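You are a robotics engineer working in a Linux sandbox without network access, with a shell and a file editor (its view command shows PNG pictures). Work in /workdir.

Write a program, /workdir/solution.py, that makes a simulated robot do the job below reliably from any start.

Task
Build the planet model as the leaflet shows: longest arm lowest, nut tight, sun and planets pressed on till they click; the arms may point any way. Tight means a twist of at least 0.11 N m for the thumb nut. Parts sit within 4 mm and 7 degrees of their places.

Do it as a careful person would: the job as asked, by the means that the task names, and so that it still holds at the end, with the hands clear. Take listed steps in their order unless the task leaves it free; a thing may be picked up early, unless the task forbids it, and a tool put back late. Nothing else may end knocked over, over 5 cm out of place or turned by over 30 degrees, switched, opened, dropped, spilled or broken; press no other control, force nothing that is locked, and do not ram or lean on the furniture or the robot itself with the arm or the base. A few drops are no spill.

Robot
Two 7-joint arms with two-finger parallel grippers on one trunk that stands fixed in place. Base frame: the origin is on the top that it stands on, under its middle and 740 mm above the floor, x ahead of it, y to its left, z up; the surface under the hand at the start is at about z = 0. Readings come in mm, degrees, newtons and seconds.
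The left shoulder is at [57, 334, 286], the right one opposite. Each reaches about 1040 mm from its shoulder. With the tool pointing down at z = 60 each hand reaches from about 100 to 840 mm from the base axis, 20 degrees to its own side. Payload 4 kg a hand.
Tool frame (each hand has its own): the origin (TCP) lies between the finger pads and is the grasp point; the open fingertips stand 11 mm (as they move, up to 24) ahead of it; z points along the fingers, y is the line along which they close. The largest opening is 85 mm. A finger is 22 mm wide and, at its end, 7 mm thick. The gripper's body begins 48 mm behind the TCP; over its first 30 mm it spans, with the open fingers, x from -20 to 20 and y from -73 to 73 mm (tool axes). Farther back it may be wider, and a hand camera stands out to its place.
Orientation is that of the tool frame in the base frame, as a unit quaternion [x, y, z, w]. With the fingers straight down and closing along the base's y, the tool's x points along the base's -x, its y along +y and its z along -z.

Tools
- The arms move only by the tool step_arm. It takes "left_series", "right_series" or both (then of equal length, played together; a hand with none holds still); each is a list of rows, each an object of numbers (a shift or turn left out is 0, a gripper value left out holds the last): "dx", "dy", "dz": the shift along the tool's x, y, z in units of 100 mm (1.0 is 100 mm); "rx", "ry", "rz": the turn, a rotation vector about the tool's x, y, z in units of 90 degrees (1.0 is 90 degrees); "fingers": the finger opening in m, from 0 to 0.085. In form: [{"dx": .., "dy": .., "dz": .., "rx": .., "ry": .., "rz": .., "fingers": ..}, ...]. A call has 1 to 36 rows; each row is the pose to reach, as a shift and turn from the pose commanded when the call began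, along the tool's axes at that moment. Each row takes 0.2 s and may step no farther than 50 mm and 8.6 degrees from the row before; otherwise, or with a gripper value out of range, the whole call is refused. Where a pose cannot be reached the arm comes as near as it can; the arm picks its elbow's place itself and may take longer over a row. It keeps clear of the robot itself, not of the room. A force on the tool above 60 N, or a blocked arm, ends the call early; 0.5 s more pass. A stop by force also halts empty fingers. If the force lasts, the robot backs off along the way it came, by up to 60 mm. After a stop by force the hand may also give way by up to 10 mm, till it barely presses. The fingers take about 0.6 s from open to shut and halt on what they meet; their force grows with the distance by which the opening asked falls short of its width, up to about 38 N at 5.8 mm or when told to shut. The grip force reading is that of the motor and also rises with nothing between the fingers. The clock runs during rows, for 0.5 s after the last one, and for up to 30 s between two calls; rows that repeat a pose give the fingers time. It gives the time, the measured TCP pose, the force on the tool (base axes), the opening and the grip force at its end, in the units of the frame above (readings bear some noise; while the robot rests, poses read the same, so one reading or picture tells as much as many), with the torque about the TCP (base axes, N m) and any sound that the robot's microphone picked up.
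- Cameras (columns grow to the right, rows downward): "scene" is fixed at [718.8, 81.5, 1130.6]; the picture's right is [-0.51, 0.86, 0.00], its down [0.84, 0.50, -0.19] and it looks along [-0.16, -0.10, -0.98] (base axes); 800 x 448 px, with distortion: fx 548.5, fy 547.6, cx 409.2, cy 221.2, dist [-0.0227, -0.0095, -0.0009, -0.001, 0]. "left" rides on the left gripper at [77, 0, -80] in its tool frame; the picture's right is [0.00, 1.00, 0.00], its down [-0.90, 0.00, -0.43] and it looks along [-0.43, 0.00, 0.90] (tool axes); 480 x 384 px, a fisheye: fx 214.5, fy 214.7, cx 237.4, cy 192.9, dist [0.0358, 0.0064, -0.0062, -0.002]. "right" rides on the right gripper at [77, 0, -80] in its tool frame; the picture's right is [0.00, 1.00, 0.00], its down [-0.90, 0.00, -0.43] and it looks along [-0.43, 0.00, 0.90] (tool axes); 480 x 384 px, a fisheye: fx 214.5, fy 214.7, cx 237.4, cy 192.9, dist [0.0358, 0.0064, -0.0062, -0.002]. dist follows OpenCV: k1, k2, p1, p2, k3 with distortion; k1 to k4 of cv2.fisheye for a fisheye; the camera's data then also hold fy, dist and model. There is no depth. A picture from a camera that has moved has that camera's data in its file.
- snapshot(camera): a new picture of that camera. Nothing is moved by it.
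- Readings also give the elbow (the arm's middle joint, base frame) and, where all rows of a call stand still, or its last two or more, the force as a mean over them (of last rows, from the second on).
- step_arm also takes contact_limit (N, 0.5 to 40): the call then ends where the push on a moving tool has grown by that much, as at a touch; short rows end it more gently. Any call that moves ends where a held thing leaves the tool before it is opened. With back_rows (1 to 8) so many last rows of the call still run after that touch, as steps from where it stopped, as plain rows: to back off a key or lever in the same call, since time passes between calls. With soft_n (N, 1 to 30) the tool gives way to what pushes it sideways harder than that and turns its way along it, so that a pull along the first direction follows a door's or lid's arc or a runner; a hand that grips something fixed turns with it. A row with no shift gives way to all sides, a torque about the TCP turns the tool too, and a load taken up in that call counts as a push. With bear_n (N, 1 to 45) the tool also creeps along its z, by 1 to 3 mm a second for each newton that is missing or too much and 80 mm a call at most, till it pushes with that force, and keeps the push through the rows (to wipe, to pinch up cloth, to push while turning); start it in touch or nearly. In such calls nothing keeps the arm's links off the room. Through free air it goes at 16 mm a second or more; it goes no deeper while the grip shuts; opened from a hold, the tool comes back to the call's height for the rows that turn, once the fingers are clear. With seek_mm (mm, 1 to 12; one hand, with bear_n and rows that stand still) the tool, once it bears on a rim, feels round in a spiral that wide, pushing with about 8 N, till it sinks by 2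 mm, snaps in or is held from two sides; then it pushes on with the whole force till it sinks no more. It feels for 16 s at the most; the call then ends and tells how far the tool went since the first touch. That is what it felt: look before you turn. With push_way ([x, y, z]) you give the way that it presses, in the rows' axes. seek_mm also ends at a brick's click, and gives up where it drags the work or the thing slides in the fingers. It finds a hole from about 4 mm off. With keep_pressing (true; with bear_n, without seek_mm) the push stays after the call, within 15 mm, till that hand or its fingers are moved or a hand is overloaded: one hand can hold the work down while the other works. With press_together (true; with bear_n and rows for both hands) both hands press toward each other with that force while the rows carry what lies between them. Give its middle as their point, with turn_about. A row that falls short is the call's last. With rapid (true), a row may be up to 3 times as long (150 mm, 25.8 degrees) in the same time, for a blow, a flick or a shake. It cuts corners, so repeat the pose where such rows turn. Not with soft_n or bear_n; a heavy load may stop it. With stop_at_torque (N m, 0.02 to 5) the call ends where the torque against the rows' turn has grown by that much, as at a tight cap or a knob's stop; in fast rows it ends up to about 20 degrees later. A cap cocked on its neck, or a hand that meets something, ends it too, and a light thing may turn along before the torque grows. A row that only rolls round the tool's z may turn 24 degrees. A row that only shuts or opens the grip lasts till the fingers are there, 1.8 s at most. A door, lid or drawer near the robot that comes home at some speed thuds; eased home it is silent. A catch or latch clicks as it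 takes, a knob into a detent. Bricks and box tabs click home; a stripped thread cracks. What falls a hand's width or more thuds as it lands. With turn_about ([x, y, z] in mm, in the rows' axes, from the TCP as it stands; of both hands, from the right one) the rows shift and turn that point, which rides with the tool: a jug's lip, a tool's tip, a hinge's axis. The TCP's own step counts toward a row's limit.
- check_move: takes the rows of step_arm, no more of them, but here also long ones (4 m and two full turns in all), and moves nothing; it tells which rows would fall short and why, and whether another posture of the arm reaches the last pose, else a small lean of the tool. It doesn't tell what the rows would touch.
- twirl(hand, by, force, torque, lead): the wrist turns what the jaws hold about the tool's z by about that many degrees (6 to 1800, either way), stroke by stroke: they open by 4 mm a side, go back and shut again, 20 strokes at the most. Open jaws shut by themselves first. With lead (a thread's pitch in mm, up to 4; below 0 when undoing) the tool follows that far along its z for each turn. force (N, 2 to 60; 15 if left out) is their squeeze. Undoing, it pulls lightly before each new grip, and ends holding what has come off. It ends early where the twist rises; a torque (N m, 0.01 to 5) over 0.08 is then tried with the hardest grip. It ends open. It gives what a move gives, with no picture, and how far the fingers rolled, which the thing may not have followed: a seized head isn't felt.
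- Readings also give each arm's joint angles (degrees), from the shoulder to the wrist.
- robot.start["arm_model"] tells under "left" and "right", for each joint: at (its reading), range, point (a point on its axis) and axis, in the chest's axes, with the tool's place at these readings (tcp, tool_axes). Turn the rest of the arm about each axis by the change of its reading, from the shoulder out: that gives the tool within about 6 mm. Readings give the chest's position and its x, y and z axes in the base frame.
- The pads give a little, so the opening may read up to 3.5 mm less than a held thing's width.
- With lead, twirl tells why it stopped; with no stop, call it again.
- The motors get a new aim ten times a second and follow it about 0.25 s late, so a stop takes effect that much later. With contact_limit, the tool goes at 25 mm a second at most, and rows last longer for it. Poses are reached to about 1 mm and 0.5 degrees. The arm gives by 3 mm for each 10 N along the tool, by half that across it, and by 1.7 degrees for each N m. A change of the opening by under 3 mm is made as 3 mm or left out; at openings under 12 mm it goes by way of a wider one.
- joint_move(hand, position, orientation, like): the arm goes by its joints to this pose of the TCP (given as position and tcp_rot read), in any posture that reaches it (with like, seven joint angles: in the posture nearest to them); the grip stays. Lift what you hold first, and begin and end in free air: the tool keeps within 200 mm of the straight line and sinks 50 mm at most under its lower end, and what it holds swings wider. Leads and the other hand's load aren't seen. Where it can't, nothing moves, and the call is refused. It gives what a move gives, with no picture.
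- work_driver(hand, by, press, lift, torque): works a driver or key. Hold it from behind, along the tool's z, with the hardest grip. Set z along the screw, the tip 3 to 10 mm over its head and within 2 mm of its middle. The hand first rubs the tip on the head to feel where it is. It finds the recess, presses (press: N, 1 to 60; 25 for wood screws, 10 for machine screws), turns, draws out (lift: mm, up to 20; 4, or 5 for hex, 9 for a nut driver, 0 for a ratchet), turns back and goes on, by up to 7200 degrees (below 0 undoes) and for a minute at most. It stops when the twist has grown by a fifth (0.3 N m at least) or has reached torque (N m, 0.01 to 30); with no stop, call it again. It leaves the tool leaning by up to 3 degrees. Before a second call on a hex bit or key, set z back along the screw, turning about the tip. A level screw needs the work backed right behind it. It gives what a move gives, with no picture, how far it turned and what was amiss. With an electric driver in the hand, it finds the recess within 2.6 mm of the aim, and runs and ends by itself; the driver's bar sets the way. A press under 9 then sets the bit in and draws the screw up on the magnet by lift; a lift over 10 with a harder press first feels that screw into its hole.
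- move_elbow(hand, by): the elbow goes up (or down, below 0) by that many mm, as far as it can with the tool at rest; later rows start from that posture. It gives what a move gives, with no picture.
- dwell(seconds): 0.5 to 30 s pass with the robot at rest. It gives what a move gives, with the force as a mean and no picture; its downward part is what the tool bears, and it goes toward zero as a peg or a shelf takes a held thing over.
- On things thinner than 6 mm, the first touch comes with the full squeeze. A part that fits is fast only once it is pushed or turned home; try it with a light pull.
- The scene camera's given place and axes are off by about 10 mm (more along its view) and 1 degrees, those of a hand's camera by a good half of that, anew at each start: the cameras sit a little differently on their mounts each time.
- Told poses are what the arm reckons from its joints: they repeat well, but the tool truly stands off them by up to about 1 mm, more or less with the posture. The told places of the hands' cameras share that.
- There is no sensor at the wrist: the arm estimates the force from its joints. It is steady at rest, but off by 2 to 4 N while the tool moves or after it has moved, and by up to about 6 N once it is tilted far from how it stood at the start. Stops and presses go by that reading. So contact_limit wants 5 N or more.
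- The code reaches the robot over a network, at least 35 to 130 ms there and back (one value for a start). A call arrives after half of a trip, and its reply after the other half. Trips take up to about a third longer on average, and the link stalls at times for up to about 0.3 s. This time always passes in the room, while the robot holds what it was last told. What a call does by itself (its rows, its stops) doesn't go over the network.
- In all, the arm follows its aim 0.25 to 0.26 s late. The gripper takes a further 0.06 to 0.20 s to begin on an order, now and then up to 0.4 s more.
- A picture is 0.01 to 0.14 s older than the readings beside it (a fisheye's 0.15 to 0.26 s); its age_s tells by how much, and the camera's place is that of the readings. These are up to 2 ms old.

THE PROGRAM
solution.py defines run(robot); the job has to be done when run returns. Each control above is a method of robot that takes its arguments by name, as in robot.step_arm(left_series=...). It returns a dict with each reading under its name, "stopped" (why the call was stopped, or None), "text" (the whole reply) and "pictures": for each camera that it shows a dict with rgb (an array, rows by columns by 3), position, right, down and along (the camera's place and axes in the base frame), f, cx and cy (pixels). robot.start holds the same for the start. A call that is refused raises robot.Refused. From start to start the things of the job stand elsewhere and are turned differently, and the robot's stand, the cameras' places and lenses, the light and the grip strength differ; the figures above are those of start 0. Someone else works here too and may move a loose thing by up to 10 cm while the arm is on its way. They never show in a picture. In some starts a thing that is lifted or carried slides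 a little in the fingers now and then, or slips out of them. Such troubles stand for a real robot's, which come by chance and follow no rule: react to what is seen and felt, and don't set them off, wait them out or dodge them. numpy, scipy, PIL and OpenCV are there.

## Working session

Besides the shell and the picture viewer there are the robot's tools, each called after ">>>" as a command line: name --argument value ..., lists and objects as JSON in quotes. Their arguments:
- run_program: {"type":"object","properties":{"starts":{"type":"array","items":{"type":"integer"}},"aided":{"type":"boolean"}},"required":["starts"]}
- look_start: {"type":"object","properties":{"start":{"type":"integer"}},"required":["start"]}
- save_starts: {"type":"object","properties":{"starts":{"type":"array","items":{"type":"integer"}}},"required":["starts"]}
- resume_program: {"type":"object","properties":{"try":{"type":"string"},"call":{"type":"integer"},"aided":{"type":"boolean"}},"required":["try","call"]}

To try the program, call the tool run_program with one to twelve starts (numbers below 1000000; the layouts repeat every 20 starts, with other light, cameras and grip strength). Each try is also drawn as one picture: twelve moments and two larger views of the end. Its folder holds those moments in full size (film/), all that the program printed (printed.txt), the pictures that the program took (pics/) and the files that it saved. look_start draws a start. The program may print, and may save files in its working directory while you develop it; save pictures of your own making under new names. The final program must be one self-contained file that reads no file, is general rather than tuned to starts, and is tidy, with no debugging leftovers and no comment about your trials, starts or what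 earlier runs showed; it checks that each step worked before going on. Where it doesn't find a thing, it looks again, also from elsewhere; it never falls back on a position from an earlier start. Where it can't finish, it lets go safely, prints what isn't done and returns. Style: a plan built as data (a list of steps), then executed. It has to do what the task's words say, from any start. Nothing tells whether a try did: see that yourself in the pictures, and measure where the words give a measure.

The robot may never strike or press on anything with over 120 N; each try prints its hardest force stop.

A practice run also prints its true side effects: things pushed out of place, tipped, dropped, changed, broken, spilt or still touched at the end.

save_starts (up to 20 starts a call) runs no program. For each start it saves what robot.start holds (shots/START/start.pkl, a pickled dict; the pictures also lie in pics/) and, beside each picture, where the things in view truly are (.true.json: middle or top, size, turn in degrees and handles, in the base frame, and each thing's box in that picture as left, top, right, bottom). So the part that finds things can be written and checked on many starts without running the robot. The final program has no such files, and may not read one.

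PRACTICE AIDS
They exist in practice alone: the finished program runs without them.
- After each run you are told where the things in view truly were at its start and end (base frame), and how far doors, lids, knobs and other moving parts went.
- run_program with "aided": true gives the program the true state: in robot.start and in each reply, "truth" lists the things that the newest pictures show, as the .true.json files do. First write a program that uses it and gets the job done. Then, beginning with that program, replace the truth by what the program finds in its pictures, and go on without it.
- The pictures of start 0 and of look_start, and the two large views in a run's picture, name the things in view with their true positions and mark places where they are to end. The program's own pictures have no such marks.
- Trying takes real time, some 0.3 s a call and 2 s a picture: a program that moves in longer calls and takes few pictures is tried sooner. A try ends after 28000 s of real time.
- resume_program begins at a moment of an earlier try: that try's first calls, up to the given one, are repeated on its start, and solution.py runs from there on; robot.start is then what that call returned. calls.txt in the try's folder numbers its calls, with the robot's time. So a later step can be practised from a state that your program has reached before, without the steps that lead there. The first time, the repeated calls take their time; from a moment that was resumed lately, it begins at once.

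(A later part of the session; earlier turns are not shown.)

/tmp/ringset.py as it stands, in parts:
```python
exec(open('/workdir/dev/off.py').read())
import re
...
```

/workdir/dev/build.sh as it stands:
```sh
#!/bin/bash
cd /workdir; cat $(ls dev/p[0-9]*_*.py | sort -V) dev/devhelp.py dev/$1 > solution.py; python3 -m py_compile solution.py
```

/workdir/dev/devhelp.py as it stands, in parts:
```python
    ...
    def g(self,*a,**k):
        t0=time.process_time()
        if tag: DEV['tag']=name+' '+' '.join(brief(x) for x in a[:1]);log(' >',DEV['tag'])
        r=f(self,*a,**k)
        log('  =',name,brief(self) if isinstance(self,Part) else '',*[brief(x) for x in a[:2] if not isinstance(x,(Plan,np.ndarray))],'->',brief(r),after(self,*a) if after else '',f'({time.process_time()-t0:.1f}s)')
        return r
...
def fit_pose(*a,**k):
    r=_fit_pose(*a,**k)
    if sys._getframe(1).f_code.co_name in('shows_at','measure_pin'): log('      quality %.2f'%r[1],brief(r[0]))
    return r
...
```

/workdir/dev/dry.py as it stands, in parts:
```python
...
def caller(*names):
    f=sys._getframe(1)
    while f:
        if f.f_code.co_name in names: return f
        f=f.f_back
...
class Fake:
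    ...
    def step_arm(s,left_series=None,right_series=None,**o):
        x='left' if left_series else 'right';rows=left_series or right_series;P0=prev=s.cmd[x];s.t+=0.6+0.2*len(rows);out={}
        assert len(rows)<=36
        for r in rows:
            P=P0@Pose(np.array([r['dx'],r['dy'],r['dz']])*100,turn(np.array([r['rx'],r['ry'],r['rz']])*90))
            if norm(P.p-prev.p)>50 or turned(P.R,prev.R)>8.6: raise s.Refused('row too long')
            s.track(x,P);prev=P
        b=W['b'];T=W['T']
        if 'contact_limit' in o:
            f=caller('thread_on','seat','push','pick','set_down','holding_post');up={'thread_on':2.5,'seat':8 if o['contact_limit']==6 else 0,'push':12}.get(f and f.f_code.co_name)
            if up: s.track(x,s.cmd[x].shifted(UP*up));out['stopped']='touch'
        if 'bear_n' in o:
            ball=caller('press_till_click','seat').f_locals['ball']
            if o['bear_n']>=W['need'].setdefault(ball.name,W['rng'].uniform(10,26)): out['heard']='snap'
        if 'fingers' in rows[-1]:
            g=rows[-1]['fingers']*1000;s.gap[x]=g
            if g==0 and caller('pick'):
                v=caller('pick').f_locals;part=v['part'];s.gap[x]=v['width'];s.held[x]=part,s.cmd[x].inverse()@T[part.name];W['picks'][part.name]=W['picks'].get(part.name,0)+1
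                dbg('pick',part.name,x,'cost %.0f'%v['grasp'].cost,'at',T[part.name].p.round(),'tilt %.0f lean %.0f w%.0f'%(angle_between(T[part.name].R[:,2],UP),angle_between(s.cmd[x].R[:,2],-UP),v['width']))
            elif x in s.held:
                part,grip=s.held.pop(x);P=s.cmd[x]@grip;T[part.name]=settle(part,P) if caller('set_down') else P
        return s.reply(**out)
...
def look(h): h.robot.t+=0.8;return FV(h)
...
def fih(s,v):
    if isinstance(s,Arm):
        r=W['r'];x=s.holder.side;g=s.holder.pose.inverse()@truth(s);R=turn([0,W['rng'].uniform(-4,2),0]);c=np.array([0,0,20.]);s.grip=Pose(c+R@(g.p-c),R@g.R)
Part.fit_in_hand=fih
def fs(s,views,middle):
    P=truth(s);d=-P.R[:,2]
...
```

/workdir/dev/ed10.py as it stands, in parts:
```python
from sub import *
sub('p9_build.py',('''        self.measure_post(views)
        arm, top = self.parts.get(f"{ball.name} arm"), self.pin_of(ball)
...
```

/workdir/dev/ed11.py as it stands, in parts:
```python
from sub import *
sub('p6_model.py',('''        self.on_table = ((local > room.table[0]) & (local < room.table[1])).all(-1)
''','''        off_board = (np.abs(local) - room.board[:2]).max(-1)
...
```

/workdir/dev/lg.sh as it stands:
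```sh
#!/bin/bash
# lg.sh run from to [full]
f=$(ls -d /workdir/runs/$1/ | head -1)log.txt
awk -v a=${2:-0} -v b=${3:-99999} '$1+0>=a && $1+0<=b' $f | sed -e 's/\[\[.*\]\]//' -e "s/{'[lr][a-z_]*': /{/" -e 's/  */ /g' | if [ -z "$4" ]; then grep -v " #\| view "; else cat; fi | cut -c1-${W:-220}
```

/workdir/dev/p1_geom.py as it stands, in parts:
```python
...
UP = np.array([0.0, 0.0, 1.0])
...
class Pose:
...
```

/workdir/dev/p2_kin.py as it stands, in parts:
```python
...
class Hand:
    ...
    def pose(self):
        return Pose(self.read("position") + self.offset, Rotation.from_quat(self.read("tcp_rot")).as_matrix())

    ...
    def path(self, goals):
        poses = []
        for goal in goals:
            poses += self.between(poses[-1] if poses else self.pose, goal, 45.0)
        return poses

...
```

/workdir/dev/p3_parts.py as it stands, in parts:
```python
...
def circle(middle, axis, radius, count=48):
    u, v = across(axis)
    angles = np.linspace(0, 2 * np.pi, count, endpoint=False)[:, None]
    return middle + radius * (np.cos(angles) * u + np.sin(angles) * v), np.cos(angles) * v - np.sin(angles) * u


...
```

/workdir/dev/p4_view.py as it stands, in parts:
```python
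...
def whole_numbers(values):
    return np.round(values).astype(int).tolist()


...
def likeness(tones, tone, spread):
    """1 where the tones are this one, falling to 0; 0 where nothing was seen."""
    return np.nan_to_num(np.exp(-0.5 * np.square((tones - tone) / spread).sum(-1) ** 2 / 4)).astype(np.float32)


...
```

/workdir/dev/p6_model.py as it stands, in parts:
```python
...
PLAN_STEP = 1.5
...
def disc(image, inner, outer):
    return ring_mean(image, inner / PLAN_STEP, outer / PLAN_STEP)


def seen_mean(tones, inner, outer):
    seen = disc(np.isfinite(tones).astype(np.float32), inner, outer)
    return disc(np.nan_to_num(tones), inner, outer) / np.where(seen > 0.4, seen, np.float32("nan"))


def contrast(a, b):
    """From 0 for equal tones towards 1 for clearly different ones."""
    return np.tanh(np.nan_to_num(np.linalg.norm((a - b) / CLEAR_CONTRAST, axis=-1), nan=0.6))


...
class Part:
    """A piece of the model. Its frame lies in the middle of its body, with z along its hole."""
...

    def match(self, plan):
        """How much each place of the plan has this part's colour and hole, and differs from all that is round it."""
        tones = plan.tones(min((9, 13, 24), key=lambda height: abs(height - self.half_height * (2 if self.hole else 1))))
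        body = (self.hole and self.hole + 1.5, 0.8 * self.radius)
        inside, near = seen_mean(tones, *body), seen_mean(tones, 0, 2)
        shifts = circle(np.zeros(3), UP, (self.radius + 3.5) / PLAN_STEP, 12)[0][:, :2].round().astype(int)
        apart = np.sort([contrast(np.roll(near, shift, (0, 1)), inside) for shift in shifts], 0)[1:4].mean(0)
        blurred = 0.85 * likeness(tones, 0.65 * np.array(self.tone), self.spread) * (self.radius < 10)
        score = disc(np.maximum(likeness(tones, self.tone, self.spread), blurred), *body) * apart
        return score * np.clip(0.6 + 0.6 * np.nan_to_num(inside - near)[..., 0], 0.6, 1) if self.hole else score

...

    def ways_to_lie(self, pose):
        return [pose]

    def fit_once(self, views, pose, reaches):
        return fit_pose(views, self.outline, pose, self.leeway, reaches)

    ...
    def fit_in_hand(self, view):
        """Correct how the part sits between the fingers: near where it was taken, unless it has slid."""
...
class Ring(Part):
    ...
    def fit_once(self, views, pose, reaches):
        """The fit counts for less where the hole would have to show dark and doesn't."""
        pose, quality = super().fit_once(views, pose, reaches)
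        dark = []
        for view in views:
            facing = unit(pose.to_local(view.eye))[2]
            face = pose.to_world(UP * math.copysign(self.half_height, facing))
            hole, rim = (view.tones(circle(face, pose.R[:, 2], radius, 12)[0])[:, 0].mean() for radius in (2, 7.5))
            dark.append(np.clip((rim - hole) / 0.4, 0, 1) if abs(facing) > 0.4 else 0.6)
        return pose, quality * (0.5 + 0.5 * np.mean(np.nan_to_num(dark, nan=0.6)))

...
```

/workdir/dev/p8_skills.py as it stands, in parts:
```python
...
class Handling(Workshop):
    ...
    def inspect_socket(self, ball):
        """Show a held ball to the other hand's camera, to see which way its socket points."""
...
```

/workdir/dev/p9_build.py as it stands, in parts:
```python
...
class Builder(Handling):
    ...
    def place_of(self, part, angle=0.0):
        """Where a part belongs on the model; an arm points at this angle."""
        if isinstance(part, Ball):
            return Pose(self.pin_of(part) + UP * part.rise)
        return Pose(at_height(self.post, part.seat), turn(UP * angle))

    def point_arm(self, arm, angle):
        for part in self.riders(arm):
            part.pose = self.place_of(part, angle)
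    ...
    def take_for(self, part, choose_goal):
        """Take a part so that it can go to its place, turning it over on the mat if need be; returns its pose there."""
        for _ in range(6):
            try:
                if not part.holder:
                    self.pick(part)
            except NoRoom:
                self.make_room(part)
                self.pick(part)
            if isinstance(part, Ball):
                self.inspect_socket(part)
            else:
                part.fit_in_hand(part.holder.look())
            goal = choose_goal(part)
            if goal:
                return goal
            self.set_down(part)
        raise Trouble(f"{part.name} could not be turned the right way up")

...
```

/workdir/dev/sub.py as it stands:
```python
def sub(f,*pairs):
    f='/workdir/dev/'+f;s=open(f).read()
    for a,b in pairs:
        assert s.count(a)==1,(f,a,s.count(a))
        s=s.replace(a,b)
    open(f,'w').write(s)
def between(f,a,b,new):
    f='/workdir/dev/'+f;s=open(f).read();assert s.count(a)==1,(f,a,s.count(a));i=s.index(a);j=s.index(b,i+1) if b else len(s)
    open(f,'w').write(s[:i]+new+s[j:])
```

```bash
cd /workdir/dev; cat > /tmp/edE.py <<'EOF'
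import sys; sys.path.insert(0,'/workdir/dev')
from sub import *
sub('p6_model.py',
('''        shifts = circle(np.zeros(3), UP, (self.radius + 3.5) / PLAN_STEP, 12)[0][:, :2].round().astype(int)
        apart = np.sort([contrast(np.roll(near, shift, (0, 1)), inside) for shift in shifts], 0)[1:4].mean(0)
''','''        apart = np.sort([contrast(beside, inside) for beside in all_round(near, self.radius + 3.5)], 0)[1:4].mean(0)
'''),
('''def contrast(a, b):''','''def all_round(image, distance):
    """Twelve copies of a plan's picture, shifted this far in all directions."""
    return [np.roll(image, shift, (0, 1)) for shift in whole_numbers(circle(np.zeros(3), UP, distance / PLAN_STEP, 12)[0][:, :2])]


def contrast(a, b):'''),
('''    def ways_to_lie(self, pose):
        leaning = [Pose(pose.p + UP * 2''','''    def match(self, plan):
        """A ring's rim may melt into its shadow; its hole, darker than all round it, tells it as well."""
        tones = plan.tones(13)
        light = np.nan_to_num(seen_mean(tones, 0, 2)[..., 0], nan=0.0)
        darker = np.sort(all_round(light, self.hole + 3), 0)[1] - light
        colour = disc(likeness(tones, self.tone, self.spread), self.hole + 1.5, 0.8 * self.radius)
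        return np.maximum(super().match(plan), colour * np.clip(darker / 0.4, 0, 1))

    def ways_to_lie(self, pose):
        leaning = [Pose(pose.p + UP * 2'''))
EOF
python3 /tmp/edE.py; OMP_NUM_THREADS=1 python3 /tmp/ringset.py nut collar
```

```text
nut 031_start2 0.94*0.54 d1/0.6 z13.3 t4 | 0.21*0.05 d155/154.6 z22.2 t101 | 0.20*0.26 d71/71.9 z18.9 t104 (1.0s)
nut 031_start3 0.94*0.73 d1/1.2 z14.6 t2 | 0.27*0.25 d117/119.8 z11.6 t14 | 0.26*0.32 d71/72.3 z19.4 t103 (1.0s)
nut 031_start8 0.90*0.62 d1/0.6 z14.1 t3 | 0.36*0.09 d168/169.5 z8.2 t35 | 0.30*0.23 d104/106.2 z24.4 t112 (1.0s)
nut 032_start0 0.90*0.65 d2/0.7 z14.0 t4 (0.4s)
nut 032_start1 0.91*0.58 d1/0.4 z13.3 t1 | 0.39*0.23 d149/146.8 z14.7 t17 | 0.36*0.27 d78/81.5 z17.7 t108 (0.9s)
nut 032_start13 0.92*0.60 d1/1.4 z12.5 t9 | 0.31*0.65 d207/208.5 z23.0 t146 (0.6s)
nut 032_start14 0.96*0.65 d1/0.9 z13.8 t3 | 0.37*0.23 d147/147.7 z17.6 t43 | 0.37*0.12 d175/175.7 z22.0 t107 (0.9s)
nut 032_start3 0.92*0.63 d3/1.6 z14.0 t2 | 0.33*0.35 d80/83.0 z19.2 t109 | 0.33*0.27 d70/71.3 z12.1 t33 (0.9s)
nut 032_start8 0.92*0.55 d1/0.6 z13.1 t2 | 0.30*0.24 d119/125.2 z17.8 t116 | 0.30*0.18 d115/120.8 z20.3 t115 (1.0s)
nut 032_start9 0.95*0.63 d1/0.1 z13.9 t4 | 0.28*0.52 d136/137.6 z23.0 t136 | 0.27*0.46 d127/129.3 z22.4 t136 (0.7s)
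nut 033_start102 0.93*0.59 d1/0.8 z14.0 t3 | 0.39*0.07 d169/171.2 z23.3 t76 | 0.32*0.05 d172/170.5 z15.6 t44 (0.9s)
nut 033_start104 0.91*0.67 d10/7.8 z12.5 t32 | 0.36*0.13 d116/112.9 z14.4 t53 | 0.33*0.24 d137/139.7 z23.8 t88 (1.0s)
nut 033_start106 0.97*0.80 d1/0.6 z6.2 t1 | 0.32*0.19 d199/201.5 z22.9 t52 | 0.29*0.13 d81/82.3 z22.1 t71 (0.8s)
nut 033_start107 0.94*0.71 d1/0.3 z14.8 t4 | 0.48*0.20 d146/146.5 z8.1 t35 | 0.28*0.31 d152/154.9 z23.8 t84 (1.1s)
nut 033_start110 0.94*0.54 d1/2.3 z13.9 t16 | 0.28*0.13 d55/53.0 z16.1 t55 | 0.28*0.15 d63/60.9 z18.4 t50 (1.1s)
nut 033_start112 0.94*0.60 d1/2.2 z16.4 t15 | 0.30*0.27 d90/92.9 z20.8 t115 | 0.29*0.08 d128/123.8 z16.8 t49 (1.1s)
nut 033_start113 0.93*0.59 d1/0.1 z14.6 t3 | 0.25*0.29 d209/209.0 z22.5 t141 | 0.23*0.30 d119/119.8 z24.9 t112 (0.9s)
nut 033_start115 0.91*0.70 d2/0.4 z15.1 t1 | 0.31*0.23 d107/107.4 z19.4 t36 | 0.30*0.14 d119/118.5 z16.9 t45 (1.0s)
nut 033_start117 0.96*0.70 d1/1.1 z15.1 t4 | 0.28*0.20 d82/81.9 z22.6 t90 (0.7s)
nut 033_start118 0.92*0.60 d1/0.6 z14.3 t6 | 0.22*0.18 d123/122.6 z24.8 t111 (0.7s)
nut 033_start119 0.92*0.57 d1/2.1 z12.6 t15 | 0.33*0.46 d166/170.1 z24.2 t94 (0.6s)
collar 031_start2 0.82*0.83 d5/3.6 z9.2 t22 (0.4s)
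collar 031_start3 0.90*0.84 d1/1.5 z13.6 t1 (0.4s)
collar 031_start8 0.92*0.86 d1/0.8 z14.2 t2 (0.4s)
collar 032_start0 0.37*0.72 d2/0.3 z10.7 t92 (0.4s)
collar 032_start1 0.92*0.91 d1/0.3 z14.2 t2 (0.2s)
collar 032_start13 0.93*0.89 d1/0.9 z14.4 t3 (0.2s)
collar 032_start14 0.93*0.83 d1/1.6 z15.2 t13 (0.4s)
collar 032_start2 0.85*0.83 d3/0.7 z9.4 t23 (0.4s)
collar 032_start3 0.90*0.75 d1/0.4 z15.1 t17 (0.4s)
collar 032_start8 0.91*0.88 d1/0.3 z14.0 t1 (0.2s)
collar 032_start9 0.94*0.80 d2/0.6 z15.2 t4 (0.4s)
collar 033_start102 0.85*0.92 d2/1.4 z10.6 t23 (0.2s)
collar 033_start104 0.94*0.90 d1/0.6 z13.8 t3 (0.2s)
collar 033_start106 0.95*0.86 d1/0.2 z14.4 t1 (0.2s)
collar 033_start107 0.96*0.90 d1/0.2 z15.3 t1 (0.2s)
collar 033_start110 0.93*0.92 d1/0.0 z14.9 t1 (0.4s)
collar 033_start112 0.92*0.88 d1/1.3 z15.9 t1 (0.2s)
collar 033_start113 0.91*0.88 d1/0.9 z14.0 t3 (0.4s)
collar 033_start115 0.93*0.82 d1/1.5 z15.0 t9 (0.4s)
collar 033_start117 0.94*0.87 d2/1.3 z14.3 t2 (0.2s)
collar 033_start118 0.41*0.45 d3/3.4 z9.8 t89 (0.4s)
collar 033_start119 0.75*0.91 d4/0.2 z11.1 t37 (0.1s)
```

```bash
cd /workdir/dev; cat > /tmp/edE2.py <<'EOF'
import sys; sys.path.insert(0,'/workdir/dev')
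from sub import *
sub('p6_model.py',
('''        """The fit counts for less where the hole would have to show dark and doesn't."""
        pose, quality = super().fit_once(views, pose, reaches)
        dark = []
''','''        """A flat ring stays flat. The fit counts for less if it leans, or if the hole would have to show dark and doesn't."""
        flat, dark = pose.R[2, 2] > 0.9999, []
        pose, quality = fit_pose(views, self.outline, pose, Part.leeway if flat else self.leeway, reaches)
'''),
('''        return pose, quality * (0.5 + 0.5 * np.mean(np.nan_to_num(dark, nan=0.6)))''',
'''        return pose, quality * (0.5 + 0.5 * np.mean(np.nan_to_num(dark, nan=0.6))) * (1.0 if flat else 0.88)'''))
EOF
python3 /tmp/edE2.py; OMP_NUM_THREADS=1 python3 /tmp/ringset.py nut collar
```

```text
nut 031_start2 0.94*0.53 d1/0.9 z13.2 t0 | 0.21*0.04 d155/154.6 z22.2 t101 | 0.20*0.23 d71/71.9 z18.9 t104 (0.8s)
nut 031_start3 0.94*0.73 d1/1.0 z14.7 t0 | 0.27*0.19 d117/122.3 z11.2 t0 | 0.26*0.28 d71/72.3 z19.4 t103 (1.0s)
nut 031_start8 0.90*0.62 d1/0.4 z14.3 t0 | 0.36*0.03 d168/165.7 z14.2 t67 | 0.30*0.20 d104/106.2 z24.4 t112 (1.0s)
nut 032_start0 0.90*0.64 d2/0.8 z14.0 t0 (0.4s)
nut 032_start1 0.91*0.59 d1/0.4 z13.3 t0 | 0.39*0.20 d149/146.8 z14.7 t17 | 0.36*0.24 d78/81.5 z17.7 t108 (0.8s)
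nut 032_start13 0.92*0.63 d1/0.5 z12.6 t0 | 0.31*0.57 d207/208.5 z23.0 t146 (0.5s)
nut 032_start14 0.96*0.69 d1/0.6 z14.0 t0 | 0.37*0.20 d147/147.7 z17.6 t43 | 0.37*0.15 d175/175.1 z15.0 t0 (0.8s)
nut 032_start3 0.92*0.64 d3/1.8 z14.1 t0 | 0.33*0.31 d80/83.0 z19.2 t109 | 0.33*0.26 d70/72.6 z15.6 t26 (0.9s)
nut 032_start8 0.92*0.56 d1/0.6 z13.1 t0 | 0.30*0.21 d119/125.2 z17.8 t116 | 0.30*0.16 d115/120.8 z20.3 t115 (0.9s)
nut 032_start9 0.95*0.63 d1/0.5 z14.0 t0 | 0.28*0.45 d136/137.6 z23.0 t136 | 0.27*0.40 d127/129.3 z22.4 t136 (0.7s)
nut 033_start102 0.93*0.58 d1/0.6 z13.8 t0 | 0.39*0.06 d169/171.2 z23.3 t76 | 0.32*0.04 d172/170.5 z15.6 t44 (0.8s)
nut 033_start104 0.91*0.59 d10/7.8 z12.5 t32 | 0.36*0.12 d116/112.9 z14.4 t53 | 0.33*0.21 d137/139.7 z23.8 t88 (0.9s)
nut 033_start106 0.97*0.80 d1/0.6 z6.2 t0 | 0.32*0.17 d199/201.5 z22.9 t52 | 0.29*0.06 d81/76.2 z14.4 t49 (0.9s)
nut 033_start107 0.94*0.69 d1/0.2 z15.0 t0 | 0.48*0.15 d146/145.8 z12.0 t54 | 0.28*0.27 d152/154.9 z23.8 t84 (1.2s)
nut 033_start110 0.94*0.62 d1/0.8 z14.0 t0 | 0.28*0.11 d55/53.0 z16.1 t55 | 0.28*0.13 d63/60.9 z18.4 t50 (1.2s)
nut 033_start112 0.94*0.71 d1/0.3 z16.9 t0 | 0.30*0.24 d90/92.9 z20.8 t115 | 0.29*0.07 d128/123.8 z16.8 t49 (1.2s)
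nut 033_start113 0.93*0.59 d1/0.3 z14.5 t0 | 0.25*0.26 d209/209.0 z22.5 t141 | 0.23*0.27 d119/119.8 z24.9 t112 (1.0s)
nut 033_start115 0.91*0.69 d2/0.4 z15.2 t0 | 0.31*0.20 d107/107.4 z19.4 t36 | 0.30*0.13 d119/118.5 z16.9 t45 (1.1s)
nut 033_start117 0.96*0.69 d1/0.9 z14.8 t0 | 0.28*0.18 d82/81.9 z22.6 t90 (0.8s)
nut 033_start118 0.92*0.60 d1/0.4 z14.4 t0 | 0.22*0.15 d123/122.6 z24.8 t111 (0.8s)
nut 033_start119 0.92*0.60 d1/0.2 z13.4 t0 | 0.33*0.41 d166/170.1 z24.2 t94 (0.6s)
collar 031_start2 0.82*0.73 d5/3.6 z9.2 t22 (0.5s)
collar 031_start3 0.90*0.82 d1/1.5 z13.6 t0 (0.5s)
collar 031_start8 0.92*0.85 d1/0.9 z14.1 t0 (0.2s)
collar 032_start0 0.37*0.64 d2/0.3 z10.7 t92 (0.5s)
collar 032_start1 0.92*0.91 d1/0.2 z14.3 t0 (0.2s)
collar 032_start13 0.93*0.87 d1/1.1 z14.3 t0 (0.2s)
collar 032_start14 0.93*0.86 d1/0.6 z15.1 t0 (0.2s)
collar 032_start2 0.85*0.73 d3/0.6 z9.4 t23 (0.4s)
collar 032_start3 0.90*0.77 d1/1.4 z14.1 t0 (0.5s)
collar 032_start8 0.91*0.88 d1/0.2 z14.0 t0 (0.2s)
collar 032_start9 0.94*0.80 d2/0.9 z15.3 t0 (0.5s)
collar 033_start102 0.85*0.80 d2/1.4 z10.6 t23 (0.4s)
collar 033_start104 0.94*0.87 d1/0.4 z13.7 t0 (0.2s)
collar 033_start106 0.95*0.84 d1/0.2 z14.3 t0 (0.2s)
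collar 033_start107 0.96*0.89 d1/0.3 z15.2 t0 (0.2s)
collar 033_start110 0.93*0.91 d1/0.1 z14.8 t0 (0.2s)
collar 033_start112 0.92*0.88 d1/1.3 z15.9 t0 (0.2s)
collar 033_start113 0.91*0.86 d1/1.1 z13.7 t0 (0.2s)
collar 033_start115 0.93*0.88 d1/0.7 z14.7 t0 (0.2s)
collar 033_start117 0.94*0.88 d2/1.3 z14.3 t0 (0.2s)
collar 033_start118 0.41*0.40 d3/3.4 z9.8 t89 (0.4s)
collar 033_start119 0.75*0.80 d4/0.2 z11.1 t37 (0.4s)
```

```bash
cd /workdir/runs; grep -H "fit_in_hand" 03[123]_start*/log.txt | grep " arm \|nut\|collar" | sed -E 's/\/log.txt:/ /' | awk '{for(i=1;i<=NF;i++) if($i=="->") q=$(i+1); if (q<0.56) print}' | cut -c1-150; grep -H "fit_in_hand" 03[123]_start*/log.txt | grep " arm \|nut\|collar" | wc -l
```

```text
032_start2 654   = fit_in_hand collar v84 -> 0.54 <[-3.8 -0.1 20.6] tilt158@20 x@9> (0.0s)
032_start3 203   = fit_in_hand Uranus arm v37 -> 0.40 <[62.9  0.4 54. ] tilt162@1 x@-180> (0.0s)
032_start3 209   = fit_in_hand Uranus arm v38 -> 0.54 <[60.1  0.4 60. ] tilt158@-0 x@-180> (0.0s)
033_start112 358   = fit_in_hand Jupiter arm v58 -> 0.19 <[47.1  0.1 20.6] tilt179@-73 x@-180> (0.0s)
033_start112 637   = fit_in_hand nut v100 -> 0.28 <[-3.9 -0.  24.2] tilt175@179 x@64> (0.0s)
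033_start112 646   = fit_in_hand nut v101 -> 0.28 <[-3.9 -0.  24.2] tilt175@179 x@64> (0.0s)
033_start115 255   = fit_in_hand Uranus arm v41 -> 0.40 <[59.5 -0.3 60.2] tilt158@1 x@-180> (0.0s)
628
```

```bash
cd /workdir/dev; ./lg.sh 033_start112 340 440 | head -40
```

```text
340 = shows_at Saturn arm [v54] <[480.6 79.6 50.8] tilt0@0 x@-148> -> True (0.0s)
340 = confirm Saturn arm right -> None true[480.5 79.7 50.5] tilt0 yaw-148.0 (0.0s)
340 PRINT done: put the Saturn arm on the post
340 STEP 3 put the Jupiter arm on the post after call 258
340 = is_on Jupiter arm -> False (0.0s)
340 > pick Jupiter arm
340 > locate Jupiter arm
340 = choose_grasp Jupiter arm -> [16.95 right <[ 614.2 -224.5 45. ] tilt164@-180 x@23> 12.00] (0.1s)
348 search Jupiter arm scores 0.56 q 0.82 <[ 657.3 -204.1 11. ] tilt15@3 x@-157>
348 = locate Jupiter arm -> [v55 v56] <[ 657.3 -204.1 11. ] tilt15@3 x@-157>true[ 665.6 -203. 22. ] tilt16 yaw-157.0 (0.6s)
348 = choose_grasp Jupiter arm -> [8.70 right <[ 620.9 -221.8 42.5] tilt165@-177 x@23> 12.00] (0.1s)
357 = pick Jupiter arm -> None <[47.1 0.1 20.6] tilt179@-73 x@-180>12.1 (0.8s)
358 = fit_in_hand Jupiter arm v58 -> 0.19 <[47.1 0.1 20.6] tilt179@-73 x@-180> (0.0s)
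358 = best_goal Jupiter arm -> <[480.6 79.6 59.8] tilt0@0 x@-76> (0.1s)
358 > thread_on Jupiter arm
360 keys {'stopped in row 1 (right hand)': 'the held thing left the tool; the commanded pose is now the '}
360 PRINT the right hand did not get there: stopped in row 1 (right hand): the held thing left the tool; the commanded pose is now the measured one
363 PRINT Jupiter arm slipped out of the fingers
364 = is_on Jupiter arm -> False (0.0s)
364 > pick Jupiter arm
364 > locate Jupiter arm
364 > search_for Jupiter arm
369 search Jupiter arm scores 0.81 q 0.87 <[ 639.2 -210. 13.2] tilt1@115 x@-158>
369 = search_for Jupiter arm -> None (0.4s)
369 = choose_grasp Jupiter arm -> [4.69 right <[ 595.4 -227.1 33.7] tilt179@-65 x@22> 12.00] (0.0s)
375 search Jupiter arm scores 0.81 q 0.78 <[ 638.7 -210.3 12.8] tilt0@-134 x@-158>
375 = locate Jupiter arm -> [v61 v62] <[ 638.7 -210.3 12.8] tilt0@-134 x@-158>true[ 638. -209.8 12. ] tilt0 yaw-158.0 (0.8s)
375 = choose_grasp Jupiter arm -> [5.96 right <[ 594.8 -227.6 33. ] tilt180@46 x@22> 12.00] (0.0s)
383 = pick Jupiter arm -> None <[47.2 0. 20.5] tilt179@101 x@180>12.1 (1.0s)
384 = fit_in_hand Jupiter arm v64 -> 0.66 <[46.7 -0.1 20.2] tilt178@48 x@-180> (0.0s)
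384 = best_goal Jupiter arm -> <[480.6 79.6 59.8] tilt0@0 x@168> (0.1s)
384 > thread_on Jupiter arm
389 = fit_in_hand Jupiter arm v65 -> 0.73 <[46.9 -0.1 20.2] tilt177@20 x@-180> (0.0s)
389 = measure_post [v65] -> 0.16 [480.67 79.46 0. ] (0.0s)
395 keys {'stopped in row 23 (right hand)': 'the force on the tool changed by as much as was asked; the c'}
395 = thread_on Jupiter arm <[480.6 79.6 59.8] tilt0@0 x@168> -> None (0.3s)
399 > confirm Jupiter arm
400 = shows_at Jupiter arm [v66] <[480.7 79.5 59.8] tilt0@0 x@168> -> True (0.0s)
400 = confirm Jupiter arm right -> None true[480.6 79.7 59. ] tilt0 yaw169.0 (0.0s)
400 PRINT done: put the Jupiter arm on the post
```

```bash
cd /workdir/dev; cat > /tmp/edG.py <<'EOF'
import sys; sys.path.insert(0,'/workdir/dev')
from sub import *
sub('p9_build.py',
('''        for _ in range(6):
            try:
                if not part.holder:''','''        for attempt in range(6):
            try:
                if not part.holder:'''),
('''            if isinstance(part, Ball):
                self.inspect_socket(part)
            else:
                part.fit_in_hand(part.holder.look())
            goal = choose_goal(part)
''','''            if isinstance(part, Ball):
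                self.inspect_socket(part)
            well_held = isinstance(part, Ball) or part.fit_in_hand(part.holder.look()) > 0.35 or attempt > 1
            goal = well_held and choose_goal(part)
'''))
sub('dry.py',
("s.grip=Pose(c+R@(g.p-c),R@g.R)\n","s.grip=Pose(c+R@(g.p-c),R@g.R)\n    return 1\n"),
("f=caller('thread_on','seat','push',","f=caller('thread_on','seat','push',"))
EOF
python3 /tmp/edG.py; ./build.sh e0.py; (OMP_NUM_THREADS=1 python3 dry.py 0 & OMP_NUM_THREADS=1 python3 dry.py 13; wait)
```

```text
0 OK t1443 cpu30 {} j6=16(stock) miss=0(end) wall=87(Earth) arms=131(Uranus)
13 OK t1458 cpu36 {'sun': 3} j6=13(Uranus arm) miss=0(end) wall=87(Earth) arms=131(Uranus)
```

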